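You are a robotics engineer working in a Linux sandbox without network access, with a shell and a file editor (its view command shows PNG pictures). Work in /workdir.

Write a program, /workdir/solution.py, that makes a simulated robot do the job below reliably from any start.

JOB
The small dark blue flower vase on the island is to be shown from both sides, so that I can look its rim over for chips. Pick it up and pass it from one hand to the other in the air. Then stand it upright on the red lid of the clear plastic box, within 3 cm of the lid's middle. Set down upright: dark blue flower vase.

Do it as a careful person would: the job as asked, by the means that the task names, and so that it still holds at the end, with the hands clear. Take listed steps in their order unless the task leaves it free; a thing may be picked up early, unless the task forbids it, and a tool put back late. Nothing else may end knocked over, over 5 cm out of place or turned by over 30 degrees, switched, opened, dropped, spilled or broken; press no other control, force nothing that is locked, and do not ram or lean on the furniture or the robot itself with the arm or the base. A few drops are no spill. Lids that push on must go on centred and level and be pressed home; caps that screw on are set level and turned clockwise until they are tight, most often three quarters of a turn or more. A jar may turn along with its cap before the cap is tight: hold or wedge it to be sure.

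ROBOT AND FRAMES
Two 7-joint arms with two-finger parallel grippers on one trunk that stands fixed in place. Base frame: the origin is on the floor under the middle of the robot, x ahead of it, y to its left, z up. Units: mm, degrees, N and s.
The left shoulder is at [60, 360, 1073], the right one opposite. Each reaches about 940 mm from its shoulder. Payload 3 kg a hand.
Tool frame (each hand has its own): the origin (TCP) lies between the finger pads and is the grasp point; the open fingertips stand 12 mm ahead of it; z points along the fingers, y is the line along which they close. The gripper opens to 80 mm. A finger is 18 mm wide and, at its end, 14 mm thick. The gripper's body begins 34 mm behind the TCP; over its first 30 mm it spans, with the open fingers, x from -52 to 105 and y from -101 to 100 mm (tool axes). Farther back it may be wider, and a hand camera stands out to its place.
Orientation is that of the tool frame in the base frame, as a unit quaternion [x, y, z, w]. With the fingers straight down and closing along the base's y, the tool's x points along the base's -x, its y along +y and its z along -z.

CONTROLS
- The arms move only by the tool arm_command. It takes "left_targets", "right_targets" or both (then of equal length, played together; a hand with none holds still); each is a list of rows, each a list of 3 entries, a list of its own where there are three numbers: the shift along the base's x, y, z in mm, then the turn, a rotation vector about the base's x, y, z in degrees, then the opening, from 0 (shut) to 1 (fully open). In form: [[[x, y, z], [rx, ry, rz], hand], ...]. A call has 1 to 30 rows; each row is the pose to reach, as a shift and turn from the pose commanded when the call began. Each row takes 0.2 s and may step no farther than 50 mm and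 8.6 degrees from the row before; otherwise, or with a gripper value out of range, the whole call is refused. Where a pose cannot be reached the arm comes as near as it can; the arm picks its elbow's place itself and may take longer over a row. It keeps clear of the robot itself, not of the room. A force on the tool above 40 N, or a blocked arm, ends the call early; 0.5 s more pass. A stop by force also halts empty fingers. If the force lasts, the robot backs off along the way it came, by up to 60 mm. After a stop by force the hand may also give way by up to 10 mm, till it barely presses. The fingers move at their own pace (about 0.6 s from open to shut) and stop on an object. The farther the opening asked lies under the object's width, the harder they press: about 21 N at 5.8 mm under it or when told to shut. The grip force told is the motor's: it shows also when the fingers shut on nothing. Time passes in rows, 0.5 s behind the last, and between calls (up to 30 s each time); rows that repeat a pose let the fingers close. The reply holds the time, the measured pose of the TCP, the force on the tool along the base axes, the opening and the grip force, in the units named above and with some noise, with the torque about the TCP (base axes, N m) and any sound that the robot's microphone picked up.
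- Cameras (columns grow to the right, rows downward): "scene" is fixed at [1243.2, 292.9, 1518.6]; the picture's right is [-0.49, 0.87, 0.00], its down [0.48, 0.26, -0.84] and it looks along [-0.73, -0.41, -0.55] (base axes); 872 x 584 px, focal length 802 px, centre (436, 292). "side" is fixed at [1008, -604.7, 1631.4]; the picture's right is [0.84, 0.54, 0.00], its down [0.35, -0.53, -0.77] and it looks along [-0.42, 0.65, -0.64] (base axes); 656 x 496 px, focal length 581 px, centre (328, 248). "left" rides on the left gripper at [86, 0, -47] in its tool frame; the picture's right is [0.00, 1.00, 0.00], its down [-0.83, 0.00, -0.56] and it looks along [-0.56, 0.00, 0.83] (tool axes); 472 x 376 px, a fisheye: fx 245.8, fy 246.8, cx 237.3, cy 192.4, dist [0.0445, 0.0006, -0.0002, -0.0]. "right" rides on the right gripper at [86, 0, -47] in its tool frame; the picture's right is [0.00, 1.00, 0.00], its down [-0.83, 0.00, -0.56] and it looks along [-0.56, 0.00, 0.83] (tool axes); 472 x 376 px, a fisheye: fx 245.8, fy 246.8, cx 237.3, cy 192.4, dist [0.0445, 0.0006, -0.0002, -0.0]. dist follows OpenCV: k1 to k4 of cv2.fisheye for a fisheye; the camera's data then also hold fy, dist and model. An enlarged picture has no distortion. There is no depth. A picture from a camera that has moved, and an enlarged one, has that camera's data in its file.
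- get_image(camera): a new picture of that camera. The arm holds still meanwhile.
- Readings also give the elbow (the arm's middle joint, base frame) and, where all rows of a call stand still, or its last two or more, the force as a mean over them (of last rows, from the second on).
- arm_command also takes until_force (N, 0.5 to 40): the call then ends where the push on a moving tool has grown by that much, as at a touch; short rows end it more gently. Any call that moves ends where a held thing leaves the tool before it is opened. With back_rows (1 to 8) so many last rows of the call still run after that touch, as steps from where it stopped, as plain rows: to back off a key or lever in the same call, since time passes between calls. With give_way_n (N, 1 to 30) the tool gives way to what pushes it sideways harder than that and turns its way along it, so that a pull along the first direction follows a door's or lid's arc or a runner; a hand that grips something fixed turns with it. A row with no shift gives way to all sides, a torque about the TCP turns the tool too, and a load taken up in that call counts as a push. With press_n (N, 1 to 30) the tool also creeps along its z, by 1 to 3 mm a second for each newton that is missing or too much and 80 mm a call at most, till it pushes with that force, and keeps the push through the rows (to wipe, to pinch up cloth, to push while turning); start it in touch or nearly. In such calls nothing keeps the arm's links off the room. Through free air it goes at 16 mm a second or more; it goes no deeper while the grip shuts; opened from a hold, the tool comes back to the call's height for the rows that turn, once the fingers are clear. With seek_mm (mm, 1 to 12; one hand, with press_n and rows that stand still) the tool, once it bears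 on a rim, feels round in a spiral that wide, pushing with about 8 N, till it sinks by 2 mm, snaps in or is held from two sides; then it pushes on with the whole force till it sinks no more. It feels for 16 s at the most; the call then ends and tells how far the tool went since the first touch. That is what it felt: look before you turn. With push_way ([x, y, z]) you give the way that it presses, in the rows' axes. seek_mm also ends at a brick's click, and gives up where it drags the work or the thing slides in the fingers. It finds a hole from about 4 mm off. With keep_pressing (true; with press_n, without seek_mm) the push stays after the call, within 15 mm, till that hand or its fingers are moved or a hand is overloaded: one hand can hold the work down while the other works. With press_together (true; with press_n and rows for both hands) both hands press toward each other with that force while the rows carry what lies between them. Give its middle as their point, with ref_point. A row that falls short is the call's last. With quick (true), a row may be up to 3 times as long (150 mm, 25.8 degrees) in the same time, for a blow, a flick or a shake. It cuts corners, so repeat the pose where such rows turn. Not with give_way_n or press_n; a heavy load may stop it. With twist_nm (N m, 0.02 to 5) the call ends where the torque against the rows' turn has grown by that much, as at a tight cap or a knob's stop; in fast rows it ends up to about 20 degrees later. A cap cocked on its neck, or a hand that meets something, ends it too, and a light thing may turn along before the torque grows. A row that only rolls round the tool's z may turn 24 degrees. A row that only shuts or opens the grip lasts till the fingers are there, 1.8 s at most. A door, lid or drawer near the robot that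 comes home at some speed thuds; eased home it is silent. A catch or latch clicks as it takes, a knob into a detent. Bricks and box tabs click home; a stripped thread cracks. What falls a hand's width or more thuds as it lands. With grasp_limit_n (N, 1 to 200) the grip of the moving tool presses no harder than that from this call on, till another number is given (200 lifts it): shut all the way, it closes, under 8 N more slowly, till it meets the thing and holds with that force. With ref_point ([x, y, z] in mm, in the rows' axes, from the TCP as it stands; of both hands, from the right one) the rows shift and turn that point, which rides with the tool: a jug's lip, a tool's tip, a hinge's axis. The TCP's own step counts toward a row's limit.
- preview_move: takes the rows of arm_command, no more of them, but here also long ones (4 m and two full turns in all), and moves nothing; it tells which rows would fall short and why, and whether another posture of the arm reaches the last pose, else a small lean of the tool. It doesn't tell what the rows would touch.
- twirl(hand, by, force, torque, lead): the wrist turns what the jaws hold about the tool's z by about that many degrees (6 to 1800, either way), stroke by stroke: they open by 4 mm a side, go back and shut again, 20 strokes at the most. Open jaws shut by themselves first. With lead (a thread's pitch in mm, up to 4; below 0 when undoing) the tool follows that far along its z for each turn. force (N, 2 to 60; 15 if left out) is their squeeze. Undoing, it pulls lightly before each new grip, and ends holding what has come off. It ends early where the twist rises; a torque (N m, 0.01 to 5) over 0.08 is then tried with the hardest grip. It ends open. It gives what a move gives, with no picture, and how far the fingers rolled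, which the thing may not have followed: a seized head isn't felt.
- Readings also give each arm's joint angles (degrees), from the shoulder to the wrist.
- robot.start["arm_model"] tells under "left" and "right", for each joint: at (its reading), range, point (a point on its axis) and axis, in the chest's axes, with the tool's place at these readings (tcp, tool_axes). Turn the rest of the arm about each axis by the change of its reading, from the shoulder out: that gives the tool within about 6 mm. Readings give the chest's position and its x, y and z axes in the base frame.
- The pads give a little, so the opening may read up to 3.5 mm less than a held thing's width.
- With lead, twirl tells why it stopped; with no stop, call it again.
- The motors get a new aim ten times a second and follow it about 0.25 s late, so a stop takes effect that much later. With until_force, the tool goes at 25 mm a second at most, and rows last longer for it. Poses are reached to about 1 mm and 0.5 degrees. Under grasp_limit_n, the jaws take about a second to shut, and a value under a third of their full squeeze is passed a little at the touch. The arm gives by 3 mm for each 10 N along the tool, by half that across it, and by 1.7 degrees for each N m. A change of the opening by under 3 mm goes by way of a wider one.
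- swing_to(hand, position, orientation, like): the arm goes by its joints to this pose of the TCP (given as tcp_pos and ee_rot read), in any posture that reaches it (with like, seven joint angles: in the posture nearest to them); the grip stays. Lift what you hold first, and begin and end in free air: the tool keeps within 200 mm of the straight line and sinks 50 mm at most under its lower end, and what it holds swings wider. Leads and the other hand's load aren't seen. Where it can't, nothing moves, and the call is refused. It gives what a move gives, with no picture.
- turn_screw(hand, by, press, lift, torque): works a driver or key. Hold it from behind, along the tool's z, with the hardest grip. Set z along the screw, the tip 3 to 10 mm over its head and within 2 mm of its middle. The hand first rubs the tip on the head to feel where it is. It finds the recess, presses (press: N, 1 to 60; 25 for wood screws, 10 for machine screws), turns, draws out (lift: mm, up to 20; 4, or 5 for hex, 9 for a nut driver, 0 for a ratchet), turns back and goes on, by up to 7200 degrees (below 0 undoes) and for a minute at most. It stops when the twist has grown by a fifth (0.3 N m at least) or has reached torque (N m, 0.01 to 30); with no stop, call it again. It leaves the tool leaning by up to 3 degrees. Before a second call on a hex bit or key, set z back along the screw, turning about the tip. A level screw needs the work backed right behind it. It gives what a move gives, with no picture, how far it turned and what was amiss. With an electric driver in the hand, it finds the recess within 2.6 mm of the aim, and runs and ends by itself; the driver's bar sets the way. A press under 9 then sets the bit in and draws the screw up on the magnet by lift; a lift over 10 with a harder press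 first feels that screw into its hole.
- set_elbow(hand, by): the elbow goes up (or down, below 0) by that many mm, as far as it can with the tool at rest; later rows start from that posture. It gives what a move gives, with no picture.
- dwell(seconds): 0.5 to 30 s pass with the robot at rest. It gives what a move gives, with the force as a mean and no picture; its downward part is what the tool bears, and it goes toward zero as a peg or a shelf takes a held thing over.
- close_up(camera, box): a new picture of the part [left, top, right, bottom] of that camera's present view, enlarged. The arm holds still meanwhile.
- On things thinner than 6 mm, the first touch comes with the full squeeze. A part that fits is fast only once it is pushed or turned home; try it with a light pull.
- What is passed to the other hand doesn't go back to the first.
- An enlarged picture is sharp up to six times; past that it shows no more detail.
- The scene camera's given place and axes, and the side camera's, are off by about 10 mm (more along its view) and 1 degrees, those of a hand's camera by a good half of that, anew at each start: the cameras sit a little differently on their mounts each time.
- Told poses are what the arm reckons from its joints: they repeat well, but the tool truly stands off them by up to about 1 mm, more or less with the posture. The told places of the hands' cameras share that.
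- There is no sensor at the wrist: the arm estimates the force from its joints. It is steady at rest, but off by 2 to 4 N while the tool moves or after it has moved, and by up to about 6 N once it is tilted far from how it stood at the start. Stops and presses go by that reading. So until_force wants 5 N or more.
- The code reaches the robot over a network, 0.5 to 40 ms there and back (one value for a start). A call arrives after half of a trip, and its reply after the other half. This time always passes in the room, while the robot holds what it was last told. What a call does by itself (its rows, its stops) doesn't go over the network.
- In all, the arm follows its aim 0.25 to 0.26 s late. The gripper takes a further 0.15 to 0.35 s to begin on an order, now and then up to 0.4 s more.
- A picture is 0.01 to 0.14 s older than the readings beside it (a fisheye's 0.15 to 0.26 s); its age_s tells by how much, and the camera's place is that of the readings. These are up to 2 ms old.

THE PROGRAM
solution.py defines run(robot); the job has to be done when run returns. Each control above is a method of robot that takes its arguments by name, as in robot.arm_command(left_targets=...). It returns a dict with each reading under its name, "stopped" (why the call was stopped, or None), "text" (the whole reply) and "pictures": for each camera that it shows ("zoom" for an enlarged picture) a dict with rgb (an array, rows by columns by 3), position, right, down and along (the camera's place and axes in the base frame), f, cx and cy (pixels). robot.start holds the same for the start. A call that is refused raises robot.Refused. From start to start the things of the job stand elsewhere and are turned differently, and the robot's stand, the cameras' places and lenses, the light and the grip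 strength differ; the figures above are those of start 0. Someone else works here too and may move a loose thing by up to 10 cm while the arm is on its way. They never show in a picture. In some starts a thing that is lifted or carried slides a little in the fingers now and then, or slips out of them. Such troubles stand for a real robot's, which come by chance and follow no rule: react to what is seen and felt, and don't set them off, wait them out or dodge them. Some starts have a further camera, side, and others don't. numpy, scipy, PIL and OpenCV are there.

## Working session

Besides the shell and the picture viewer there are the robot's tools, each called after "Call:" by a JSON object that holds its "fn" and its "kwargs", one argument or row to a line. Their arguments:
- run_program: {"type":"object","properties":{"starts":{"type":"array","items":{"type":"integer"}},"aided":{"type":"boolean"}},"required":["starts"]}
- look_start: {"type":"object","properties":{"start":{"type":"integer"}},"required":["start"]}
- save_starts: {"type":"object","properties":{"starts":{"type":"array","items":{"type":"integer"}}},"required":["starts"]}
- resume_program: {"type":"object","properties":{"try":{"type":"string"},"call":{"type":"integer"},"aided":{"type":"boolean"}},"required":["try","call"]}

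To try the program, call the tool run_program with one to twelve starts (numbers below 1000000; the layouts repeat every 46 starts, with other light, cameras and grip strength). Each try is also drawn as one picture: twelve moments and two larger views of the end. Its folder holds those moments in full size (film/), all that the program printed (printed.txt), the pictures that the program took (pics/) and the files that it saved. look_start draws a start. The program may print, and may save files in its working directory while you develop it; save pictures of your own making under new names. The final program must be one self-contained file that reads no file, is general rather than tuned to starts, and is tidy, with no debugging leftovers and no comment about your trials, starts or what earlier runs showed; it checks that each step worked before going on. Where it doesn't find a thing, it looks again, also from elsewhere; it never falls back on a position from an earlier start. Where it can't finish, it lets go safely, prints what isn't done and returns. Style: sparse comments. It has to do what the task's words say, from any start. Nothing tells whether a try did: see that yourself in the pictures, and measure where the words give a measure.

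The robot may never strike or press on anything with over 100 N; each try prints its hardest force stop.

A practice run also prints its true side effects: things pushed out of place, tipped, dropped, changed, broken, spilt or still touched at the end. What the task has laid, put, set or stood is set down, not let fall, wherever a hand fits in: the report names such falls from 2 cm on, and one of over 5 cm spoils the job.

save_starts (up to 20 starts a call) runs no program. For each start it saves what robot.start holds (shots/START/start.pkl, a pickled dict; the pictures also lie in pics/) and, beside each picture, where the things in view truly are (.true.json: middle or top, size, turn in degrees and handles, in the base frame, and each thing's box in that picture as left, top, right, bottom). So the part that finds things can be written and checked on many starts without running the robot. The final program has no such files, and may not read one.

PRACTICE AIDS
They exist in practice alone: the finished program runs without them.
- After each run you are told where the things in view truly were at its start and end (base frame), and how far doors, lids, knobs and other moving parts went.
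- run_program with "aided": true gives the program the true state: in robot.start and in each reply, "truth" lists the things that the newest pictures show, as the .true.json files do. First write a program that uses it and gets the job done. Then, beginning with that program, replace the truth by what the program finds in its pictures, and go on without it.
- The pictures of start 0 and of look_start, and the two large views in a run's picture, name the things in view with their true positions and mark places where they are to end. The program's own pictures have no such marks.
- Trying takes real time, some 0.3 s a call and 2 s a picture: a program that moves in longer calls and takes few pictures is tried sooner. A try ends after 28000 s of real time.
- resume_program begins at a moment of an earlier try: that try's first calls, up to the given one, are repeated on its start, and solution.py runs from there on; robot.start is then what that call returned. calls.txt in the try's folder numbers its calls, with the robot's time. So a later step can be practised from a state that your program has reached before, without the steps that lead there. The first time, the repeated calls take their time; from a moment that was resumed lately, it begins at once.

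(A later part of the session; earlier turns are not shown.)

```bash
cd /workdir; cat dev/p2.py; cat dev/debug.py
```

```text
# ------------------------------------------------------------------ motion

class Setback(Exception):
    """A step didn't work; the job goes on from where things now are."""


class Stuck(Exception):
    """The job can't be finished."""


def aim(heading, dip):
    """Tool axes for fingers that point to the heading and dip below level, camera on top."""
    return yaw(heading) @ pitch(dip) @ np.array([[0, 0, 1], [0, -1, 0], [1, 0, 0]])


def grasp_at(height, dip, spin=0):
    """A tool pose in the vase's frame."""
    return Pose((height - BELLY) * UP, aim(0, dip) @ yaw(spin))


def backed(tool, back, up=0):
    return tool.moved(up * UP - back * tool.z)


def path(start, waypoints, step, degrees=7):
    poses = []
    for a, b in zip([start, *waypoints], waypoints):
        spin = Rotation.from_matrix(b.R @ a.R.T).as_rotvec()
        n = max(np.linalg.norm(b.p - a.p) / step, np.degrees(np.linalg.norm(spin)) / degrees, 1)
        n = int(np.ceil(n - 1e-6))
        poses += [Pose(a.p + (b.p - a.p) * k / n, turn(spin * k / n) @ a.R) for k in range(1, n + 1)]
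    return poses


def lowest(vase):
    return vase(VASE_POINTS)[:, 2].min()


def raised(vase, level):
    return vase.moved((level - lowest(vase)) * UP)


def surface(boxes):
    points = [corners(*[np.linspace(a, b, int((b - a) / 25) + 2) for a, b in zip(*box)]) for box in boxes]
    return np.vstack([p[((p == box[0]) | (p == box[1])).any(1)] for p, box in zip(points, boxes)])


VASE_POINTS = np.vstack([ring(np.interp(z, *zip(*PROFILE)), z - BELLY, 16) for z in (0, 30, 58, 85, 115)])
NECK_POINT = (NECK - BELLY) * UP
HAND_POINTS = surface(hand_boxes(80))
LOOKING_DOWN = aim(180, 90)


class Arms:
    def __init__(self, robot):
        self.robot, self.state = robot, dict(robot.start)
        self.opening = dict.fromkeys(HANDS, 1.0)
        self.mount = dict.fromkeys(HANDS, np.zeros(6))
        chest = Pose(np.array(self.state["chest position"]), np.array(self.state["chest axes"]).T)
        self.shoulder = {h: chest(np.array(self.state["arm_model"][h]["point"][1])) for h in HANDS}

    def call(self, name, **arguments):
        reply = getattr(self.robot, name)(**arguments)
        self.state.update(reply)
        return reply

    def tool(self, hand):
        return Pose(np.array(self.state[f"{hand}_tcp_pos"], float),
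                    Rotation.from_quat(self.state[f"{hand}_ee_rot"]).as_matrix())

    def width(self, hand):
        return self.state[f"{hand}_grip_width"]

    def holds(self, hand):
        return self.opening[hand] == 0 and self.width(hand) > 15

    def rows(self, hand, poses):
        now = self.tool(hand)
        return {f"{hand}_targets": [
            [(pose.p - now.p).tolist(), Rotation.from_matrix(pose.R @ now.R.T).as_rotvec(degrees=True).tolist(),
             self.opening[hand]] for pose in poses]}

    def command(self, hand, poses, **options):
        return self.call("arm_command", **self.rows(hand, poses), **options)["stopped"]

    def reaches(self, hand, waypoints):
        poses = path(self.tool(hand), waypoints, 400, 60)
        try:
            return "every row is in reach" in self.robot.preview_move(**self.rows(hand, poses))["text"]
        except self.robot.Refused:
            return False

    def move(self, hand, *waypoints, step=40, slack=6, **options):
        rest = waypoints
        while rest:
            poses = path(self.tool(hand), rest, step)
            stopped = self.command(hand, poses[:30], **options)
            if stopped:
                raise Setback(f"the {hand} hand was stopped: {stopped}")
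            if np.linalg.norm(self.tool(hand).p - poses[:30][-1].p) > slack:
                raise Setback(f"the {hand} hand fell short")
            rest = poses[30:]

    def grip(self, hand, width):
        self.opening[hand] = min(width / 80, 1.0)
        self.command(hand, [self.tool(hand)] * 3)

    def release(self, hand):
        """Open by steps, so that the pads don't drag what they held."""
        width = self.width(hand)
        for wider in (width + 5, width + 14, 80):
            self.grip(hand, wider)

    def look(self, *hands):
        self.call("dwell", seconds=0.5)
        views = []
        for hand in hands:
            picture = self.call("get_image", camera=hand)["pictures"][hand]
            view = View(picture, hand, {h: self.tool(h) for h in HANDS}, {h: self.width(h) for h in HANDS})
            views.append(view.mounted(self.mount[hand]))
        return views

    def bearing(self, hand, points):
        d = points - self.shoulder[hand]
        return np.degrees(np.arctan2(d[..., 1], d[..., 0]))

    def headings(self, hand, point):
        """Headings across the forearm; pointed along it, a level hand has its wrist on the counter."""
        return [self.bearing(hand, point) - SIDE[hand] * a for a in (40, 50, 32, 60, 25, 72)]


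# ----------------------------------------------------------------- the job

Meeting = namedtuple("Meeting", "spot headings")
Plan = namedtuple("Plan", "vase grasp route meeting")

GIVING, FINGER_GAP = 104, 24  # the taking hand holds just under the waist, which stops a slide
GIVING_GRASP, TAKING_GRASP = grasp_at(GIVING, 8), grasp_at(GIVING - FINGER_GAP, 5)
CARRY_HEIGHT, PASS_HEIGHT = 25, 56
SLIDE_ROOM = 14


class Job:
    def __init__(self, robot):
        self.arms = Arms(robot)
        self.counter = self.vase = None
        self.in_hand, self.seen_width = {}, {}
        self.passed = False

    def do(self):
        self.survey(self.calibrate())
        for _ in range(10):
            try:
                self.handle()
            except Setback as setback:
                print(f"Looking again, as {setback}.")
            self.let_go()
            self.survey()
            if self.passed and self.stands_on_lid():
                return
        raise Stuck("it didn't work in ten attempts")

    def handle(self):
        hand = "right" if self.passed else "left"
        plan = self.pick(hand)
        self.carry(hand, plan.route)
        if plan.grasp is GIVING_GRASP:
            self.pass_over(plan.meeting)
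        if self.passed and self.vase.tilt < 45:
            self.place()

    def stands_on_lid(self):
        lid = self.counter.lid
        return self.vase.tilt < 10 and span(self.vase.p, lid.p) < 22 and lowest(self.vase) > lid.p[2] - 15

    # -- looking

    def calibrate(self):
        """Find how the hand cameras sit and how high the counter is; gives the views taken."""
        arms = self.arms
        for _ in range(3):
            views, heights, bare = [], [], []
            for hand in HANDS:
                arms.mount[hand] = np.zeros(6)
                pair = arms.look(hand)
                outward = SIDE[hand] if abs(arms.tool(hand).p[1]) < 420 else -SIDE[hand]
                arms.move(hand, arms.tool(hand).moved([0, 80 * outward, 0]), slack=30)
                pair += arms.look(hand)
                found = parallax([view.mounted(np.zeros(6), masked=False) for view in pair],
                                 arms.shoulder[hand][2] - 170)
                if found:
                    arms.mount[hand] = mount_error(pair, found[0])
                    views += [view.mounted(arms.mount[hand]) for view in pair]
                    heights.append(found[1] + pair[0].eye[2] - pair[0].picture["position"][2])
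                    bare.append(found[2])
            if len(heights) == 2 and np.ptp(heights) < 8:
                bare = np.vstack(bare)
                bare[:, 2] = np.mean(heights)
                self.counter = Counter(np.mean(heights), bare)
                return views
            for hand in HANDS:
                arms.move(hand, arms.tool(hand).moved([60, 0, 0]), slack=100)
        raise Stuck("the counter can't be made out")

    def overview(self, middle):
        for hand in HANDS:
            side = SIDE[hand]
            place = [np.clip(middle[0] - 150, 450, 700), side * np.clip(side * middle[1] + 230, -60, 600),
                     self.counter.height + 310]
            try:
                self.arms.move(hand, Pose(np.array(place), LOOKING_DOWN), slack=80)
            except Setback as setback:
                print(f"Looking from here, as {setback}.")
        return self.arms.look(*HANDS)

    def survey(self, views=None):
        counter = self.counter
        middle = self.vase.p if self.vase else counter.grid.mean((0, 1))
        for shift in ((0, 0), (-100, -150), (-100, 150), (120, 0), (0, -300), (0, 300)):
            views = views or self.overview(middle + [*shift, 0])
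            counter.chart_extent(views)
            lid, score = counter.find_lid(views)
            if score > 0.5:
                counter.lid = lid
            if counter.lid:
                vase, score = counter.find_vase(views)
                if score > 0.55:
                    self.vase = vase
                    counter.chart_things(views, vase)
                    return
            views = None
        raise Stuck("the vase can't be found" if counter.lid else "the red lid can't be found")

    def track(self, hand):
        """Look at the vase till it is seen at rest."""
        for _ in range(8):
            views, last = self.arms.look(hand), self.vase
            vase, score = search(views, VASE, [last], (10, 10, 0), VASE_DOUBT)
            if score < 0.5 or span(vase.p, last.p) > 4:
                spins = (0,) if last.tilt < 45 else range(-40, 41, 20)
                guesses = [Pose(last.p + shift, yaw(spin) @ last.R) for spin in spins
                           for shift in corners(range(-100, 101, 50), range(-100, 101, 50), [0])]
                vase, score = best([(vase, score), search(views, VASE, guesses, (25, 25, 0), VASE_DOUBT)])
            moved = np.linalg.norm(vase(NECK_POINT) - last(NECK_POINT))
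            if score < (0.25 if moved < 6 else 0.4):
                raise Setback("the vase isn't seen where it was")
            self.vase = Pose(np.r_[vase.p[:2], last.p[2]],
                             last.R if last.tilt < 45 else yaw(heading_of(vase)) @ pitch(LYING))
            if moved < 4:
                self.counter.follow_lid(views)
                return
        raise Setback("the vase doesn't come to rest")

    def held(self, hand):
        if not self.arms.holds(hand):
            raise Setback(f"the vase isn't in the {hand} hand")
        self.vase = self.arms.tool(hand) * self.in_hand[hand]
        return self.vase

    def sense_held(self, hand, swings=(0,)):
        """See how the vase sits in the fingers, where it may have slid or swung."""
        views = self.arms.look(*HANDS)
        tool, vase = self.arms.tool(hand), self.held(hand)
        guesses = [tool * Pose(np.zeros(3), pitch(a)) * self.in_hand[hand] for a in swings]
        vase, score = search(views, VASE, guesses, (0, 0, 25), HELD_DOUBT, vase.local(tool.p))
        if score > 0.3:
            self.in_hand[hand] = tool.inverse() * vase
        self.seen_width[hand] = self.arms.width(hand)
        return views

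    # -- planning

    def roomy(self, tool, margin=4):
        points = tool(HAND_POINTS)
        return min(self.counter.clearance(points), points[:, 2].min() - self.counter.height) > margin

    def clear(self, tools, margin=4):
        return all(self.roomy(tool, margin) for tool in path(tools[0], tools, 20, 15))

    def route(self, hand, vase, grasp, goal, ceiling, before=()):
        """Poses of the vase on a low, clear way to above the goal, or None."""
        counter = self.counter
        turns = [goal.R]
        if vase.tilt > 45:
            turns = [vase.R] + [yaw(heading_of(goal)) @ pitch(a) for a in (LYING, goal.tilt)]
        level = max(lowest(vase), counter.support(vase.p) + CARRY_HEIGHT)
        route = [raised(vase, level)]

        def room(pose):
            return counter.clearance(pose(VASE_POINTS) - SLIDE_ROOM * UP)

        least = min(6, room(route[0]) - 0.5)
        for pose in path(vase, [Pose(np.r_[goal.p[:2], vase.p[2]], R) for R in turns], 15):
            before_rise = level
            while room(raised(pose, level)) < least or not self.roomy(raised(pose, level) * grasp, 6):
                level += 4
                if level > counter.height + ceiling:
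                    return None
            if level > before_rise:
                route.append(raised(route[-1], level))
            route.append(raised(pose, level))
        return route if self.arms.reaches(hand, [*before, *[pose * grasp for pose in route[::-4][::-1]]]) else None

    def standing(self, spot, heading, height):
        return Pose(spot + (height + BELLY) * UP, yaw(heading))

    def taking(self, meeting):
        """The right hand's poses: waiting, ready and round the vase."""
        tool = self.standing(meeting.spot, meeting.headings["right"], PASS_HEIGHT) * TAKING_GRASP
        return [backed(tool, 190, 150), backed(tool, 70, 20), tool]

    def meetings(self):
        """Roomy places in reach of both hands, the best first."""
        counter, arms = self.counter, self.arms
        spots = counter.grid[::4, ::4].reshape(-1, 3)
        cost = (0.3 * span(spots, self.vase.p) + 0.1 * span(spots, counter.lid.p)
                + np.maximum(220 - counter.at(counter.to_edge, spots), 0)
                + 4 * np.maximum(150 - counter.to_box(spots), 0)
                + 4 * np.maximum(120 - counter.at(counter.to_thing, spots), 0))
        options = [{h: skew - 83 * SIDE[h] for h in HANDS} for skew in (0, -7, 7, -14, 14)]
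        costs = np.array([cost + 4 * k for k in range(len(options))])
        for (k, headings), hand in product(enumerate(options), HANDS):
            wrists = spots + 150 * UP - 210 * yaw(headings[hand])[:, 0]
            costs[k] += 4 * np.maximum(np.linalg.norm(wrists - arms.shoulder[hand], axis=1) - 755, 0)
            costs[k] += 10 * np.maximum(35 - SIDE[hand] * (arms.bearing(hand, spots) - headings[hand]), 0)
        for _ in range(12):
            k, i = np.unravel_index(costs.argmin(), costs.shape)
            costs[:, span(spots, spots[i]) < 45] = np.inf
            meeting = Meeting(spots[i], options[k])
            tools = self.taking(meeting)
            if self.passed or (self.clear(tools, 6) and arms.reaches("right", tools)):
                yield meeting

    def approach(self, vase, grasp):
        """The hand's stations on its way to the vase."""
        tool = vase * grasp
        level = np.hypot(*tool.z[:2]) if vase.tilt < 45 else 0
        return [backed(tool, 130, 130 * level), backed(tool, 90, 70 * level),
                backed(tool, 70, 10 * level), backed(tool, 38), tool]

    def grasps(self, hand):
        vase = self.vase
        if vase.tilt < 45:
            level = grasp_at(NECK, 8) if self.passed else GIVING_GRASP
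            options = [(Pose(vase.p, yaw(heading)), grasp)
                       for grasp in (level, grasp_at(NECK, 35), grasp_at(NECK, 60))
                       for heading in self.arms.headings(hand, vase.p)]
        else:
            options = [(vase, grasp) for grasp in (grasp_at(NECK, 8), grasp_at(NECK, 25, 180))]
        for vase, grasp in options:
            stations = self.approach(vase, grasp)
            if self.clear(stations, 3) and self.arms.reaches(hand, stations):
                yield vase, grasp, stations

    def plan(self, hand):
        for ceiling, (vase, grasp, stations) in ((c, g) for c in (45, 120) for g in self.grasps(hand)):
            if self.passed and vase.tilt < 45:
                return Plan(vase, grasp, [vase.moved(CARRY_HEIGHT * UP)], None)
            for meeting, less in ((m, a) for m in self.meetings() for a in (0, 25)):
                goal = self.standing(meeting.spot, meeting.headings[hand] + less * SIDE[hand], 0)
                if less and grasp is GIVING_GRASP:
                    continue
                route = self.route(hand, vase, grasp, goal, ceiling, stations)
                if route:
                    return Plan(vase, grasp, route, meeting)
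        raise Stuck(f"the {hand} hand has no safe way to take the vase")

    # -- handling

    def pick(self, hand):
        arms = self.arms
        for _ in range(5):
            plan = self.plan(hand)
            self.vase = plan.vase
            if plan.grasp is GIVING_GRASP:
                arms.move("right", self.taking(plan.meeting)[0])
            for k in range(4):
                arms.move(hand, self.approach(self.vase, plan.grasp)[k], step=(40, 25, 20, 15)[k])
                self.track(hand)
                if span(self.vase(NECK_POINT), plan.vase(NECK_POINT)) > 15:
                    arms.move(hand, backed(arms.tool(hand), 20 * k, 35 * k))
                    break
            else:
                arms.move(hand, self.vase * plan.grasp, step=10, until_force=12)
                arms.grip(hand, 0)
                self.in_hand[hand], self.seen_width[hand] = plan.grasp.inverse(), arms.width(hand)
                if not 22 < arms.width(hand) < 33:
                    arms.release(hand)
                    raise Setback("the fingers didn't close on the vase's neck")
                return plan._replace(route=[self.vase.moved(plan.route[0].p - plan.vase.p), *plan.route[1:]])
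        raise Setback("the vase keeps moving")

    def carry(self, hand, route):
        """Follow the route in short legs; a changed opening tells that the vase has slid."""
        for i in range(0, len(route), 4):
            leg = route[i:i + 4]
            if abs(self.arms.width(hand) - self.seen_width[hand]) > 0.9:
                self.sense_held(hand)
                leg = route[max(i - 1, 0):i + 4]
            self.arms.move(hand, *[pose * self.in_hand[hand].inverse() for pose in leg], step=18)
            self.held(hand)

    def pass_over(self, meeting):
        arms = self.arms
        waiting, ready, _ = self.taking(meeting)
        arms.move("right", waiting, ready, step=30)
        self.carry("left", [raised(self.held("left"), self.counter.height + PASS_HEIGHT)])
        self.sense_held("left")
        vase = self.held("left")
        giving = vase.local(arms.tool("left").p)[2]
        if not -20 < giving + BELLY - GIVING < 6 or vase.tilt > 8:
            raise Setback("the vase has shifted in the left hand")
        tool = Pose(vase((giving - FINGER_GAP) * UP), ready.R)
        arms.move("right", backed(tool, 45), tool, step=12, until_force=12)
        self.held("left")
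        arms.grip("right", 0)
        self.in_hand["right"] = arms.tool("right").inverse() * self.held("left")
        if not 24 < arms.width("right") < 52:
            arms.release("right")
            raise Setback("the right hand didn't get hold of the vase")
        arms.release("left")
        self.held("right")
        self.passed = True
        arms.move("left", backed(arms.tool("left"), 60), backed(arms.tool("left"), 120, 50), step=30)

    def place(self):
        """Carry the vase over the middle of the lid and see that it is there."""
        arms, counter = self.arms, self.counter
        for _ in range(4):
            counter.follow_lid(self.sense_held("right"))
            vase, tool, lid = self.held("right"), arms.tool("right"), counter.lid
            if span(vase.p, lid.p) < 6 and vase.tilt < 4:
                return
            grasp = self.in_hand["right"].inverse()
            now = np.degrees(np.arctan2(tool.z[1], tool.z[0]))
            upright = turn(np.cross(vase.z, UP)) @ vase.R
            headings = sorted(arms.headings("right", lid.p), key=lambda heading: abs(heading - now))
            goals = [Pose(lid.p, yaw(heading - now) @ upright) for heading in headings]
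            route = next(filter(None, (self.route("right", vase, grasp, goal, 130) for goal in goals)), None)
            if not route:
                raise Stuck("the right hand has no safe way to the lid")
            self.carry("right", route)

    def set_down(self, hand):
        """Lower the vase till its support is felt."""
        arms = self.arms
        vase = self.held(hand)
        gap = lowest(vase) - self.counter.support(vase.p)
        if gap > 7:
            arms.command(hand, path(arms.tool(hand), [arms.tool(hand).moved((7 - gap) * UP)], 5), until_force=9)
        pushes = [arms.call("dwell", seconds=0.5)[f"{hand}_contact_force"][2]]
        while len(pushes) < 14 and arms.holds(hand) and pushes[-1] < min(np.median(pushes) + 4.5, 12):
            arms.command(hand, [arms.tool(hand).moved(-1.5 * UP)] * 3)
            pushes.append(arms.state[f"{hand}_contact_force"][2])

    def let_go(self):
        """Set down what is held, open both hands and draw them back."""
        arms = self.arms
        for hand in HANDS:
            if arms.holds(hand):
                self.set_down(hand)
                arms.release(hand)
            elif arms.opening[hand] < 1:
                arms.grip(hand, 80)
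        for hand in HANDS:
            tool = arms.tool(hand)
            rise = self.counter.height + 250 - tool.p[2]
            if rise > 0:
                out = backed(tool, 55, 10)
                arms.command(hand, path(tool, [out], 15) + path(out, [backed(tool, 70, rise)], 35))


def run(robot):
    job = Job(robot)
    try:
        job.do()
        print("Done: the vase went from hand to hand and stands on the lid.")
    except (Stuck, Setback, robot.Refused) as reason:
        if job.counter:
            job.let_go()
        missing = "standing it on the lid" if job.passed else "passing the vase over and standing it on the lid"
        print(f"Not done: {missing}, as {reason}.")


# ---- development wrapper
import pickle, time, traceback, sys
LOG=[]; OUT=[]; JOB=[None]
_print=print
def print(*a): OUT.append('## '+' '.join(map(str,a))); _print(*a)
def note(*a): OUT.append(' '.join(map(str,a)))
def tru(st,n):
    t=[t for t in st.get('truth') or [] if n in t['name']]
    return (t[0]['centre'],t[0]['tilt'],t[0]['yaw']) if t else None
def fmt(p): return None if p is None else '%s tilt %.0f hd %.0f'%(np.round(p(27.5*UP),1).tolist(),p.tilt,heading_of(p))
_call=Arms.call
def call(self,name,**kw):
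    r=_call(self,name,**kw); st=self.state
    if name=='get_image':
        c=kw['camera']; LOG.append((sys._getframe(2).f_code.co_name,c,r['pictures'][c],{k:v for k,v in st.items() if k not in('pictures','text','arm_model')}))
    if name=='arm_command':
        h='left' if 'left_targets' in kw else 'right'
        snd=[l for l in r['text'].split('\n') if 'sound' in l]
        note('  t%.1f'%st['t'],h,len(kw[h+'_targets']),st[h+'_tcp_pos'],'w',st['left_grip_width'],st['right_grip_width'],'F',st[h+'_contact_force'],'elb',st[h+'_elbow'][2],'T',tru(st,'vase'),(r['stopped'] or '')[:80],*snd)
    return r
Arms.call=call
def wrap(cls,name,show):
    f=getattr(cls,name)
    def g(self,*a,**k):
        t=time.process_time()
        r=f(self,*a,**k); note(name,'%.1fs'%(time.process_time()-t),show(self,r,a)); return r
    setattr(cls,name,g)
_search=search
def search(views,shape,guesses,within,*a):
    r=_search(views,shape,guesses,within,*a)
    if within[0]!=40 and shape is VASE or len(guesses)==9: note('    search',shape.tone,len(guesses),r[0] and r[0].p.round(1).tolist(),'tilt %.1f'%r[0].tilt,'%.2f'%r[1])
    return r
V=lambda s,r,a:(fmt(s.vase),'T',tru(s.arms.state,'vase'))
wrap(Job,'calibrate',lambda s,r,a:(round(s.counter.height,1),[s.arms.mount[h][:3].round(1).tolist() for h in HANDS]))
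wrap(Job,'survey',lambda s,r,a:(V(s,r,a),s.counter.lid.p.round(1).tolist(),tru(s.arms.state,'lid')))
wrap(Counter,'find_vase',lambda s,r,a:(fmt(r[0]),round(float(r[1]),2)))
wrap(Counter,'find_lid',lambda s,r,a:round(float(r[1]),2))
wrap(Job,'track',V); wrap(Job,'sense_held',lambda s,r,a:(fmt(s.held(a[0])),'h %.1f'%(s.in_hand[a[0]].inverse().p[2]+30),'T',tru(s.arms.state,'vase'))); wrap(Job,'set_down',V)
wrap(Job,'plan',lambda s,r,a:(fmt(r.vase),'grasp',r.grasp.z.round(2).tolist(),r.grasp.p.round().tolist(),r.meeting,len(r.route)))
wrap(Arms,'reaches',lambda s,r,a:(a[0],len(a[1]),r))
_init=Job.__init__
def init(self,robot): _init(self,robot); JOB[0]=self
Job.__init__=init
_run=run
def run(robot):
    try: _run(robot)
    except Exception: print(traceback.format_exc())
    finally:
        j=JOB[0]
        pickle.dump({'log':LOG,'mount':j.arms.mount,'z0':j.counter and j.counter.height,'bare':j.counter and j.counter.bare_points},open('log.pkl','wb')); open('out.txt','w').write('\n'.join(OUT)+'\n')
wrap(Counter,'follow_lid',lambda s,r,a:(s.lid.p.round(1).tolist(),tru(JOB[0].arms.state,'lid')))
```

Call:
{"fn": "run_program", "kwargs": {
  "starts": [0,2,4,6,8,9,10,11,12,13,14,15],
  "aided": true
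}}

```text
start 0: the program ran to its end; ended at 106 s after 90 calls; force stops 0; side effects: none; picture: runs/012_start0/film.png
truly, at the start (base frame, mm): dark blue bud vase middle [846.0, 100.0, 972.0], turned -90.0 degrees; lid middle [806.0, -150.0, 973.0], turned -90.0 degrees; vent key middle [731.0, -552.0, 920.0], slid to -0.0 (shut 0.0, open 2.0); food box middle [806.0, -150.0, 944.0], turned -90.0 degrees
truly, at the end (base frame, mm): dark blue bud vase middle [810.0, -148.0, 1036.0], turned -113.0 degrees; lid middle [806.0, -150.0, 973.0], turned -90.0 degrees; vent key middle [731.0, -552.0, 920.0], slid to -0.0 (shut 0.0, open 2.0); food box middle [806.0, -150.0, 944.0], turned -90.0 degrees
truly, parts that move: vent key slides from 0 (shut) to 2 (open) mm: -0 at the start, -0 to -0 on the way, -0 at the end; island utensil drawer slides from 0 (shut) to 360 (open) mm: 0 at the start, 0 to 0 on the way, 0 at the end; island spoon drawer slides from 0 (shut) to 360 (open) mm: 0 at the start, 0 to 0 on the way, 0 at the end
Done: the vase went from hand to hand and stands on the lid.

start 2: the program ran to its end; ended at 88 s after 71 calls; force stops 0; side effects: none; picture: runs/012_start2/film.png
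truly, at the start (base frame, mm): dark blue bud vase middle [860.0, -10.0, 972.0], turned -90.0 degrees; lid middle [820.0, -260.0, 973.0], turned -90.0 degrees
truly, at the end (base frame, mm): dark blue bud vase middle [819.0, -261.0, 1036.0], turned -108.0 degrees; lid middle [820.0, -260.0, 973.0], turned -90.0 degrees; vent key middle [781.0, -502.0, 920.0], slid to -0.0 (shut 0.0, open 2.0); food box middle [820.0, -260.0, 944.0], turned -90.0 degrees
truly, parts that move: vent key slides from 0 (shut) to 2 (open) mm: -0 at the start, -0 to -0 on the way, -0 at the end; island utensil drawer slides from 0 (shut) to 360 (open) mm: 0 at the start, 0 to 0 on the way, 0 at the end; island spoon drawer slides from 0 (shut) to 360 (open) mm: 0 at the start, 0 to 0 on the way, 0 at the end
Looking from here, as the left hand fell short.
Looking from here, as the right hand fell short.
Done: the vase went from hand to hand and stands on the lid.

start 4: the program ran to its end; ended at 151 s after 122 calls; force stops 0; side effects: none; picture: runs/012_start4/film.png
truly, at the start (base frame, mm): dark blue bud vase middle [813.0, 100.0, 972.0], turned -90.0 degrees; lid middle [773.0, -150.0, 973.0], turned -90.0 degrees
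truly, at the end (base frame, mm): dark blue bud vase middle [771.0, -142.0, 1036.0], turned -129.0 degrees; lid middle [773.0, -150.0, 973.0], turned -90.0 degrees; vent key middle [781.0, -552.0, 920.0], slid to -0.0 (shut 0.0, open 2.0); food box middle [773.0, -150.0, 944.0], turned -90.0 degrees
truly, parts that move: island utensil drawer slides from 0 (shut) to 360 (open) mm: 0 at the start, 0 to 0 on the way, 0 at the end; island spoon drawer slides from 0 (shut) to 360 (open) mm: 0 at the start, 0 to 0 on the way, 0 at the end; vent key slides from 0 (shut) to 2 (open) mm: -0 at the start, -0 to -0 on the way, -0 at the end
Looking again, as the left hand was stopped: stopped in row 5 (left hand): the held thing left the tool; the commanded pose is now the measured one.
Done: the vase went from hand to hand and stands on the lid.

start 6: the program ran to its end; ended at 92 s after 72 calls; force stops 0; side effects: none; picture: runs/012_start6/film.png
truly, at the start (base frame, mm): dark blue bud vase middle [810.0, 184.0, 972.0], turned -90.0 degrees; lid middle [770.0, -66.0, 973.0], turned -90.0 degrees
truly, at the end (base frame, mm): dark blue bud vase middle [769.0, -62.0, 1036.0], turned -131.0 degrees; lid middle [770.0, -66.0, 973.0], turned -90.0 degrees; vent key middle [731.0, -502.0, 920.0], slid to -0.0 (shut 0.0, open 2.0); food box middle [770.0, -66.0, 944.0], turned -90.0 degrees
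truly, parts that move: island utensil drawer slides from 0 (shut) to 360 (open) mm: 0 at the start, 0 to 0 on the way, 0 at the end; island spoon drawer slides from 0 (shut) to 360 (open) mm: 0 at the start, 0 to 0 on the way, 0 at the end; vent key slides from 0 (shut) to 2 (open) mm: -0 at the start, -0 to -0 on the way, -0 at the end
Done: the vase went from hand to hand and stands on the lid.

start 8: the program ran to its end; ended at 103 s after 88 calls; force stops 0; side effects: none; picture: runs/012_start8/film.png
truly, at the start (base frame, mm): dark blue bud vase middle [860.0, 175.0, 972.0], turned -90.0 degrees; lid middle [820.0, -75.0, 973.0], turned -90.0 degrees; food box middle [820.0, -75.0, 944.0], turned -90.0 degrees
truly, at the end (base frame, mm): dark blue bud vase middle [819.0, -72.0, 1036.0], turned -123.0 degrees; lid middle [820.0, -75.0, 973.0], turned -90.0 degrees; food box middle [820.0, -75.0, 944.0], turned -90.0 degrees; vent key middle [781.0, -602.0, 920.0], slid to -0.0 (shut 0.0, open 2.0)
truly, parts that move: island utensil drawer slides from 0 (shut) to 360 (open) mm: 0 at the start, 0 to 0 on the way, 0 at the end; vent key slides from 0 (shut) to 2 (open) mm: -0 at the start, -0 to -0 on the way, -0 at the end
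Done: the vase went from hand to hand and stands on the lid.

start 9: the program ran to its end; ended at 94 s after 73 calls; force stops 0; side effects: none; picture: runs/012_start9/film.png
truly, at the start (base frame, mm): dark blue bud vase middle [760.0, 102.0, 972.0], turned -90.0 degrees; lid middle [720.0, -148.0, 973.0], turned -90.0 degrees; food box middle [720.0, -148.0, 944.0], turned -90.0 degrees
truly, at the end (base frame, mm): dark blue bud vase middle [734.0, -146.0, 1036.0], turned -120.0 degrees; lid middle [720.0, -148.0, 973.0], turned -90.0 degrees; vent key middle [681.0, -602.0, 920.0], slid to -0.0 (shut 0.0, open 2.0); food box middle [720.0, -148.0, 944.0], turned -90.0 degrees
truly, parts that move: island utensil drawer slides from 0 (shut) to 360 (open) mm: 0 at the start, 0 to 0 on the way, 0 at the end; island spoon drawer slides from 0 (shut) to 360 (open) mm: 0 at the start, 0 to 0 on the way, 0 at the end; vent key slides from 0 (shut) to 2 (open) mm: -0 at the start, -0 to -0 on the way, -0 at the end
Done: the vase went from hand to hand and stands on the lid.

start 10: the program ran to its end; ended at 107 s after 90 calls; force stops 0; side effects: none; picture: runs/012_start10/film.png
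truly, at the start (base frame, mm): dark blue bud vase middle [810.0, 258.0, 972.0], turned -90.0 degrees; lid middle [770.0, 8.0, 973.0], turned -90.0 degrees; food box middle [770.0, 8.0, 944.0], turned -90.0 degrees
truly, at the end (base frame, mm): dark blue bud vase middle [769.0, 12.0, 1036.0], turned -125.0 degrees; lid middle [770.0, 8.0, 973.0], turned -90.0 degrees; food box middle [770.0, 8.0, 944.0], turned -90.0 degrees
truly, parts that move: island utensil drawer slides from 0 (shut) to 360 (open) mm: 0 at the start, 0 to 0 on the way, 0 at the end
Done: the vase went from hand to hand and stands on the lid.

start 11: the program ran to its end; ended at 107 s after 89 calls; force stops 0; side effects: none; picture: runs/012_start11/film.png
truly, at the start (base frame, mm): dark blue bud vase middle [762.0, 50.0, 972.0], turned -90.0 degrees; lid middle [722.0, -200.0, 973.0], turned -90.0 degrees; food box middle [722.0, -200.0, 944.0], turned -90.0 degrees; vent key middle [731.0, -602.0, 920.0], slid to -0.0 (shut 0.0, open 2.0)
truly, at the end (base frame, mm): dark blue bud vase middle [722.0, -196.0, 1036.0], turned -100.0 degrees; lid middle [722.0, -200.0, 973.0], turned -90.0 degrees; vent key middle [731.0, -602.0, 920.0], slid to -0.0 (shut 0.0, open 2.0); food box middle [722.0, -200.0, 944.0], turned -90.0 degrees
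truly, parts that move: vent key slides from 0 (shut) to 2 (open) mm: -0 at the start, -0 to -0 on the way, -0 at the end; island utensil drawer slides from 0 (shut) to 360 (open) mm: 0 at the start, 0 to 0 on the way, 0 at the end; island spoon drawer slides from 0 (shut) to 360 (open) mm: 0 at the start, 0 to 0 on the way, 0 at the end
Done: the vase went from hand to hand and stands on the lid.

start 12: the program ran to its end; ended at 95 s after 73 calls; force stops 0; side effects: none; picture: runs/012_start12/film.png
truly, at the start (base frame, mm): dark blue bud vase middle [860.0, 164.0, 972.0], turned -90.0 degrees; lid middle [820.0, -86.0, 973.0], turned -90.0 degrees
truly, at the end (base frame, mm): dark blue bud vase middle [821.0, -85.0, 1036.0], turned -125.0 degrees; lid middle [820.0, -86.0, 973.0], turned -90.0 degrees; food box middle [820.0, -86.0, 944.0], turned -90.0 degrees; vent key middle [781.0, -602.0, 920.0], slid to -0.0 (shut 0.0, open 2.0)
truly, parts that move: island utensil drawer slides from 0 (shut) to 360 (open) mm: 0 at the start, 0 to 0 on the way, 0 at the end; vent key slides from 0 (shut) to 2 (open) mm: -0 at the start, -0 to -0 on the way, -0 at the end
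Done: the vase went from hand to hand and stands on the lid.

start 13: the program ran to its end; ended at 94 s after 74 calls; force stops 0; side effects: none; picture: runs/012_start13/film.png
truly, at the start (base frame, mm): dark blue bud vase middle [760.0, 244.0, 972.0], turned -90.0 degrees; lid middle [720.0, -6.0, 973.0], turned -90.0 degrees; food box middle [720.0, -6.0, 944.0], turned -90.0 degrees
truly, at the end (base frame, mm): dark blue bud vase middle [720.0, 1.0, 1036.0], turned -127.0 degrees; lid middle [720.0, -6.0, 973.0], turned -90.0 degrees; food box middle [720.0, -6.0, 944.0], turned -90.0 degrees
truly, parts that move: island utensil drawer slides from 0 (shut) to 360 (open) mm: 0 at the start, 0 to 0 on the way, 0 at the end
Done: the vase went from hand to hand and stands on the lid.

start 14: the program ran to its end; ended at 140 s after 103 calls; force stops 0; side effects: none; picture: runs/012_start14/film.png
truly, at the start (base frame, mm): dark blue bud vase middle [760.0, 125.0, 972.0], turned -90.0 degrees; lid middle [720.0, -125.0, 973.0], turned -90.0 degrees; food box middle [720.0, -125.0, 944.0], turned -90.0 degrees
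truly, at the end (base frame, mm): dark blue bud vase middle [716.0, -122.0, 1036.0], turned -119.0 degrees; lid middle [720.0, -125.0, 973.0], turned -90.0 degrees; food box middle [720.0, -125.0, 944.0], turned -90.0 degrees; vent key middle [681.0, -602.0, 920.0], slid to -0.0 (shut 0.0, open 2.0)
truly, parts that move: island utensil drawer slides from 0 (shut) to 360 (open) mm: 0 at the start, 0 to 0 on the way, 0 at the end; vent key slides from 0 (shut) to 2 (open) mm: -0 at the start, -0 to -0 on the way, -0 at the end
Looking again, as the left hand was stopped: stopped in row 5 (left hand): the held thing left the tool; the commanded pose is now the measured one.
Done: the vase went from hand to hand and stands on the lid.

start 15: the program ran to its end; ended at 90 s after 73 calls; force stops 0; side effects: none; picture: runs/012_start15/film.png
truly, at the start (base frame, mm): dark blue bud vase middle [905.0, 100.0, 972.0], turned -90.0 degrees; lid middle [865.0, -150.0, 973.0], turned -90.0 degrees; food box middle [865.0, -150.0, 944.0], turned -90.0 degrees
truly, at the end (base frame, mm): dark blue bud vase middle [864.0, -147.0, 1036.0], turned -125.0 degrees; lid middle [865.0, -150.0, 973.0], turned -90.0 degrees; food box middle [865.0, -150.0, 944.0], turned -90.0 degrees; vent key middle [731.0, -552.0, 920.0], slid to -0.0 (shut 0.0, open 2.0)
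truly, parts that move: vent key slides from 0 (shut) to 2 (open) mm: -0 at the start, -0 to -0 on the way, -0 at the end; island utensil drawer slides from 0 (shut) to 360 (open) mm: 0 at the start, 0 to 0 on the way, 0 at the end; island spoon drawer slides from 0 (shut) to 360 (open) mm: 0 at the start, 0 to 0 on the way, 0 at the end
Looking from here, as the left hand fell short.
Looking from here, as the right hand fell short.
Done: the vase went from hand to hand and stands on the lid.
```

```bash
cd /workdir; cut -c1-230 runs/012_start4/out.txt | grep -v "^    search" | head -170
```

```text
  t2.2 left 2 [506.1, 241.3, 1210.3] w 80.0 80.0 F [-0.4, -1.6, -0.7] elb 1399.0 T ([813.0, 100.0, 972.0], 0, -90.0) 
  t6.1 right 2 [522.2, -371.3, 1310.5] w 80.0 80.0 F [1.7, 0.9, 1.0] elb 1400.0 T ([813.0, 100.0, 972.0], 0, -90.0) 
calibrate 1.8s (np.float64(915.2), [[2.6, 2.5, 5.0], [-5.5, 0.1, -10.3]])
find_lid 1.8s 0.91
find_vase 4.1s ('[809.9, 99.0, 972.7] tilt 0 hd 0', 0.82)
survey 6.2s (('[809.9, 99.0, 972.7] tilt 0 hd 0', 'T', ([813.0, 100.0, 972.0], 0, -90.0)), [769.0, -150.0, 982.7], ([773.0, -150.0, 973.0], 0, -90.0))
reaches 0.0s ('left', 5, True)
reaches 0.0s ('right', 3, True)
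reaches 0.0s ('left', 7, True)
plan 0.0s ('[809.9, 99.0, 972.7] tilt 0 hd -59', 'grasp', [0.99, 0.0, -0.14], [0.0, 0.0, 74.0], Meeting(spot=array([808.      , 104.      , 915.166314]), headings={'left': -90, 'right': 76}), 6)
  t18.6 right 19 [762.5, -80.3, 1218.2] w 80.0 80.0 F [-0.9, 0.0, -0.9] elb 1333.9 T ([813.0, 100.0, 972.0], 0, -90.0) 
  t23.2 left 20 [743.5, 210.1, 1166.0] w 80.0 80.0 F [1.2, 0.0, -3.9] elb 1365.1 T ([813.0, 100.0, 972.0], 0, -90.0) 
follow_lid 0.0s ([770.6, -146.5, 983.2], ([773.0, -150.0, 973.0], 0, -90.0))
track 0.4s ('[814.2, 102.6, 972.7] tilt 0 hd -59', 'T', ([813.0, 100.0, 972.0], 0, -90.0))
  t27.0 left 4 [768.8, 178.8, 1101.8] w 80.0 80.0 F [1.3, -2.6, -2.3] elb 1339.0 T ([813.0, 100.0, 972.0], 0, -90.0) 
follow_lid 0.0s ([770.7, -145.7, 983.2], ([773.0, -150.0, 973.0], 0, -90.0))
track 0.2s ('[813.6, 102.7, 972.7] tilt 0 hd -59', 'T', ([813.0, 100.0, 972.0], 0, -90.0))
  t29.6 left 4 [778.3, 162.1, 1039.6] w 80.0 80.0 F [2.4, -0.9, -3.3] elb 1313.9 T ([748.0, 145.0, 972.0], 0, -94.0) 
follow_lid 0.0s ([773.3, -144.9, 983.2], ([773.0, -150.0, 973.0], 0, -90.0))
track 0.4s ('[748.1, 147.5, 972.7] tilt 0 hd -59', 'T', ([748.0, 145.0, 972.0], 0, -94.0))
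  t33.3 left 3 [758.0, 195.4, 1114.3] w 80.0 80.0 F [2.5, -1.6, -3.9] elb 1349.0 T ([748.0, 145.0, 972.0], 0, -94.0) 
reaches 0.0s ('left', 5, True)
reaches 0.0s ('right', 3, True)
reaches 0.0s ('left', 7, True)
plan 0.0s ('[748.1, 147.5, 972.7] tilt 0 hd -57', 'grasp', [0.99, 0.0, -0.14], [0.0, 0.0, 74.0], Meeting(spot=array([808.      , 104.      , 915.166314]), headings={'left': -90, 'right': 76}), 6)
  t34.1 right 1 [762.2, -79.3, 1218.5] w 80.0 80.0 F [1.1, -0.5, -3.0] elb 1334.8 T ([748.0, 145.0, 972.0], 0, -94.0) 
  t35.4 left 3 [678.4, 256.0, 1166.5] w 80.0 80.0 F [1.5, -2.7, -2.9] elb 1388.0 T ([748.0, 145.0, 972.0], 0, -94.0) 
follow_lid 0.0s ([775.0, -146.9, 983.2], ([773.0, -150.0, 973.0], 0, -90.0))
track 0.1s ('[749.7, 147.6, 972.7] tilt 0 hd -57', 'T', ([748.0, 145.0, 972.0], 0, -94.0))
  t37.9 left 4 [701.3, 222.6, 1101.5] w 80.0 80.0 F [2.3, -0.7, -2.7] elb 1372.1 T ([748.0, 145.0, 972.0], 0, -94.0) 
follow_lid 0.0s ([774.0, -146.4, 983.2], ([773.0, -150.0, 973.0], 0, -90.0))
track 0.1s ('[749.0, 147.6, 972.7] tilt 0 hd -57', 'T', ([748.0, 145.0, 972.0], 0, -94.0))
  t40.4 left 4 [711.5, 206.4, 1039.2] w 80.0 80.0 F [0.9, 0.3, -3.7] elb 1352.1 T ([748.0, 145.0, 972.0], 0, -94.0) 
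follow_lid 0.0s ([774.0, -146.0, 983.2], ([773.0, -150.0, 973.0], 0, -90.0))
track 0.1s ('[749.0, 147.4, 972.7] tilt 0 hd -57', 'T', ([748.0, 145.0, 972.0], 0, -94.0))
  t42.8 left 3 [728.5, 179.5, 1023.9] w 80.0 80.0 F [3.4, -0.8, -4.0] elb 1338.0 T ([748.0, 145.0, 972.0], 0, -94.0) 
follow_lid 0.0s ([773.6, -145.4, 983.2], ([773.0, -150.0, 973.0], 0, -90.0))
track 0.1s ('[748.4, 147.8, 972.7] tilt 0 hd -57', 'T', ([748.0, 145.0, 972.0], 0, -94.0))
  t46.0 left 4 [748.2, 148.3, 1019.7] w 80.0 80.0 F [1.6, -0.8, -3.9] elb 1325.0 T ([748.0, 145.0, 972.0], 0, -94.0) 
  t47.7 left 3 [748.1, 148.0, 1019.5] w 28.9 80.0 F [1.9, -1.0, -2.3] elb 1325.0 T ([749.0, 145.0, 972.0], 1, -94.0) 
  t49.7 left 5 [784.4, 121.5, 1044.0] w 0.0 80.0 F [2.5, -0.6, -4.5] elb 1279.1 T ([752.0, 151.0, 972.0], 0, -96.0) stopped in row 5 (left hand): the held thing left the tool; the commanded pose i
## Looking again, as the left hand was stopped: stopped in row 5 (left hand): the held thing left the tool; the commanded pose is now the measured one.
  t51.4 left 3 [784.3, 121.5, 1043.7] w 79.6 80.0 F [2.6, -1.8, -3.9] elb 1279.1 T ([752.0, 151.0, 972.0], 0, -96.0) 
  t53.6 left 8 [769.2, 189.2, 1174.6] w 79.6 80.0 F [3.3, -1.1, -4.8] elb 1327.9 T ([752.0, 151.0, 972.0], 0, -96.0) 
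  t57.7 left 18 [598.2, 378.0, 1225.6] w 79.6 80.0 F [-0.1, -1.3, -0.9] elb 1394.1 T ([752.0, 151.0, 972.0], 0, -96.0) 
  t62.0 right 19 [598.6, -82.1, 1225.0] w 79.6 80.0 F [2.3, 0.2, -0.8] elb 1372.1 T ([752.0, 151.0, 972.0], 0, -96.0) 
find_lid 1.2s 0.83
find_vase 2.7s ('[749.6, 150.7, 972.7] tilt 0 hd 0', 0.77)
survey 4.3s (('[749.6, 150.7, 972.7] tilt 0 hd 0', 'T', ([752.0, 151.0, 972.0], 0, -96.0)), [769.2, -150.0, 983.1], ([773.0, -150.0, 973.0], 0, -90.0))
reaches 0.0s ('left', 5, True)
reaches 0.0s ('right', 3, True)
reaches 0.0s ('left', 7, True)
plan 0.0s ('[749.6, 150.7, 972.7] tilt 0 hd -57', 'grasp', [0.99, 0.0, -0.14], [0.0, 0.0, 74.0], Meeting(spot=array([808.      , 104.      , 915.166314]), headings={'left': -90, 'right': 76}), 6)
  t71.9 right 19 [762.0, -79.8, 1217.6] w 79.6 80.0 F [0.5, -0.7, -3.0] elb 1334.0 T ([752.0, 151.0, 972.0], 0, -96.0) 
  t76.4 left 20 [679.5, 259.5, 1165.5] w 79.6 80.0 F [1.8, 0.0, -4.4] elb 1388.0 T ([752.0, 151.0, 972.0], 0, -96.0) 
follow_lid 0.0s ([770.2, -146.7, 983.2], ([773.0, -150.0, 973.0], 0, -90.0))
track 0.4s ('[753.2, 153.9, 972.7] tilt 0 hd -57', 'T', ([752.0, 151.0, 972.0], 0, -96.0))
  t80.4 left 4 [705.1, 228.6, 1100.4] w 79.6 80.0 F [2.4, -2.0, -3.3] elb 1369.9 T ([752.0, 151.0, 972.0], 0, -96.0) 
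follow_lid 0.0s ([771.2, -146.2, 983.2], ([773.0, -150.0, 973.0], 0, -90.0))
track 0.2s ('[752.7, 154.0, 972.7] tilt 0 hd -57', 'T', ([752.0, 151.0, 972.0], 0, -96.0))
  t83.0 left 4 [714.8, 211.9, 1039.0] w 79.6 80.0 F [0.4, -2.0, -2.7] elb 1350.0 T ([752.0, 151.0, 972.0], 0, -96.0) 
follow_lid 0.0s ([773.7, -145.8, 983.2], ([773.0, -150.0, 973.0], 0, -90.0))
track 0.1s ('[752.5, 153.9, 972.7] tilt 0 hd -57', 'T', ([752.0, 151.0, 972.0], 0, -96.0))
  t85.3 left 3 [732.0, 185.4, 1024.1] w 79.6 80.0 F [1.5, -1.6, -1.7] elb 1337.0 T ([752.0, 151.0, 972.0], 0, -96.0) 
follow_lid 0.0s ([773.5, -144.8, 983.2], ([773.0, -150.0, 973.0], 0, -90.0))
track 0.1s ('[751.9, 154.5, 972.7] tilt 0 hd -57', 'T', ([752.0, 151.0, 972.0], 0, -96.0))
  t88.5 left 4 [751.8, 154.5, 1019.0] w 79.6 80.0 F [0.9, -0.8, -3.5] elb 1323.1 T ([752.0, 151.0, 972.0], 0, -96.0) 
  t90.3 left 3 [751.7, 154.1, 1019.3] w 28.9 80.0 F [1.3, -1.4, -1.7] elb 1323.1 T ([752.0, 152.0, 972.0], 0, -96.0) 
  t91.8 left 5 [784.6, 123.8, 1044.2] w 28.9 80.0 F [1.9, -1.7, -3.5] elb 1281.0 T ([785.0, 121.0, 997.0], 0, -116.0) 
  t92.7 left 2 [808.1, 103.3, 1045.3] w 28.9 80.0 F [1.1, -2.0, -6.0] elb 1215.9 T ([807.0, 101.0, 998.0], 1, -129.0) 
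  t95.0 right 8 [791.5, 36.8, 1077.5] w 28.9 80.0 F [0.5, 0.7, -1.2] elb 1252.9 T ([807.0, 101.0, 997.0], 1, -129.0) 
  t96.0 left 2 [808.1, 103.1, 1074.4] w 28.9 80.0 F [2.5, -2.9, -4.5] elb 1226.9 T ([807.0, 101.0, 1027.0], 1, -129.0) 
sense_held 0.2s ('[808.2, 101.8, 1027.4] tilt 2 hd -90', 'h 104.8', 'T', ([807.0, 101.0, 1027.0], 1, -129.0))
  t101.0 right 7 [808.1, 101.7, 1050.3] w 28.9 80.0 F [-0.3, -1.9, -1.1] elb 1195.2 T ([807.0, 101.0, 1028.0], 1, -129.0) 
  t102.7 right 3 [808.4, 102.7, 1050.2] w 28.9 32.4 F [1.5, -1.5, -1.3] elb 1193.9 T ([807.0, 101.0, 1027.0], 1, -129.0) 
  t104.2 left 3 [808.0, 103.2, 1074.7] w 33.9 32.4 F [0.8, -1.1, -3.8] elb 1226.9 T ([808.0, 101.0, 1027.0], 0, -129.0) 
  t105.6 left 3 [808.1, 103.2, 1074.6] w 42.9 32.4 F [0.6, -1.5, -3.6] elb 1226.9 T ([808.0, 101.0, 1027.0], 0, -129.0) 
  t107.1 left 3 [808.1, 103.2, 1074.5] w 80.0 32.4 F [1.1, -1.8, -4.0] elb 1226.9 T ([808.0, 101.0, 1027.0], 0, -129.0) 
  t108.7 left 5 [807.8, 222.1, 1140.7] w 80.0 32.4 F [2.7, -1.5, -2.9] elb 1244.1 T ([808.0, 101.0, 1027.0], 0, -129.0) 
sense_held 0.3s ('[808.8, 101.0, 1026.4] tilt 1 hd -90', 'h 81.3', 'T', ([808.0, 101.0, 1027.0], 0, -129.0))
follow_lid 0.4s ([773.5, -144.8, 983.2], ([773.0, -150.0, 973.0], 0, -90.0))
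reaches 0.0s ('right', 5, True)
  t111.8 right 4 [802.6, 58.9, 1050.1] w 80.0 32.4 F [1.7, 1.4, -2.9] elb 1222.1 T ([802.0, 57.0, 1027.0], 0, -129.0) 
  t113.1 right 4 [794.3, 1.3, 1050.1] w 80.0 32.0 F [-0.6, 2.4, -3.4] elb 1251.0 T ([793.0, 0.0, 1027.0], 0, -129.0) 
  t115.2 right 5 [789.3, -27.8, 1086.7] w 80.0 26.1 F [0.4, -1.0, -3.7] elb 1274.0 T ([789.0, -29.0, 1054.0], 1, -129.0) 
sense_held 0.3s ('[790.1, -30.2, 1052.4] tilt 1 hd -89', 'h 91.8', 'T', ([789.0, -29.0, 1054.0], 1, -129.0))
  t118.1 right 5 [781.4, -84.5, 1096.7] w 80.0 26.1 F [1.8, -0.8, -2.0] elb 1293.1 T ([780.0, -86.0, 1064.0], 1, -129.0) 
  t119.4 right 4 [772.4, -143.0, 1096.6] w 80.0 26.1 F [0.5, 1.7, -4.2] elb 1304.9 T ([771.0, -144.0, 1064.0], 2, -129.0) 
sense_held 0.3s ('[772.7, -145.8, 1062.9] tilt 0 hd -90', 'h 91.0', 'T', ([771.0, -144.0, 1064.0], 2, -129.0))
follow_lid 0.4s ([774.6, -147.4, 983.2], ([773.0, -150.0, 973.0], 0, -90.0))
  t122.5 right 4 [772.7, -143.0, 1078.4] w 80.0 26.1 F [0.7, 0.6, -3.4] elb 1299.1 T ([771.0, -144.0, 1046.0], 2, -129.0) 
  t124.7 right 3 [772.8, -143.1, 1076.6] w 80.0 26.1 F [1.8, -0.5, -0.7] elb 1298.0 T ([772.0, -144.0, 1044.0], 2, -129.0) 
  t125.8 right 3 [772.8, -142.9, 1075.1] w 80.0 26.1 F [1.1, 0.0, -2.1] elb 1297.0 T ([772.0, -144.0, 1042.0], 2, -129.0) 
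  t126.9 right 3 [772.7, -142.9, 1073.6] w 80.0 26.1 F [-0.7, -0.5, -2.6] elb 1296.9 T ([772.0, -144.0, 1041.0], 2, -129.0) 
  t128.1 right 3 [772.7, -142.8, 1072.1] w 80.0 26.1 F [-0.2, -0.3, -1.2] elb 1296.2 T ([772.0, -144.0, 1039.0], 2, -129.0) 
  t129.2 right 3 [772.7, -142.9, 1070.7] w 80.0 26.1 F [-1.0, 0.8, -1.8] elb 1296.0 T ([772.0, -144.0, 1038.0], 2, -129.0) 
  t130.4 right 3 [772.6, -142.7, 1069.1] w 80.0 26.1 F [1.6, 1.2, -1.8] elb 1294.9 T ([772.0, -144.0, 1036.0], 2, -129.0) 
  t131.5 right 3 [772.6, -142.6, 1068.8] w 80.0 26.1 F [0.4, 0.5, 2.0] elb 1294.9 T ([772.0, -144.0, 1036.0], 2, -129.0) 
  t132.7 right 3 [772.5, -142.4, 1068.7] w 80.0 26.1 F [0.5, 1.4, 5.0] elb 1294.8 T ([772.0, -144.0, 1036.0], 1, -129.0) 
set_down 0.0s ('[772.7, -145.8, 1062.9] tilt 0 hd -90', 'T', ([772.0, -144.0, 1036.0], 1, -129.0))
  t135.0 right 3 [772.5, -142.4, 1068.7] w 80.0 30.8 F [1.6, 0.4, -1.9] elb 1294.8 T ([771.0, -142.0, 1036.0], 0, -129.0) 
  t136.6 right 3 [772.5, -142.4, 1068.8] w 80.0 40.2 F [2.0, 0.9, -1.8] elb 1294.8 T ([771.0, -142.0, 1036.0], 0, -129.0) 
  t138.1 right 3 [772.5, -142.4, 1068.8] w 80.0 80.0 F [1.6, 1.0, -2.8] elb 1294.8 T ([771.0, -142.0, 1036.0], 0, -129.0) 
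  t139.7 left 5 [808.1, 291.8, 1174.9] w 80.0 80.0 F [0.9, -2.2, -4.0] elb 1234.0 T ([771.0, -142.0, 1036.0], 0, -129.0) 
  t141.6 right 7 [756.0, -211.5, 1167.6] w 80.0 80.0 F [-1.7, -1.9, -1.5] elb 1332.9 T ([771.0, -142.0, 1036.0], 0, -129.0) 
  t145.5 left 17 [623.0, 84.3, 1225.5] w 80.0 80.0 F [-0.3, -0.1, -1.0] elb 1361.0 T ([771.0, -142.0, 1036.0], 0, -129.0) 
  t149.9 right 19 [622.7, -376.2, 1225.6] w 80.0 80.0 F [3.0, -0.8, -0.4] elb 1388.1 T ([771.0, -142.0, 1036.0], 0, -129.0) 
find_lid 1.3s 0.71
find_vase 2.8s ('[769.1, -142.7, 1037.0] tilt 0 hd 3', 0.83)
survey 4.4s (('[769.1, -142.7, 1037.0] tilt 0 hd 3', 'T', ([771.0, -142.0, 1036.0], 0, -129.0)), [770.0, -150.1, 983.0], ([773.0, -150.0, 973.0], 0, -90.0))
## Done: the vase went from hand to hand and stands on the lid.
```

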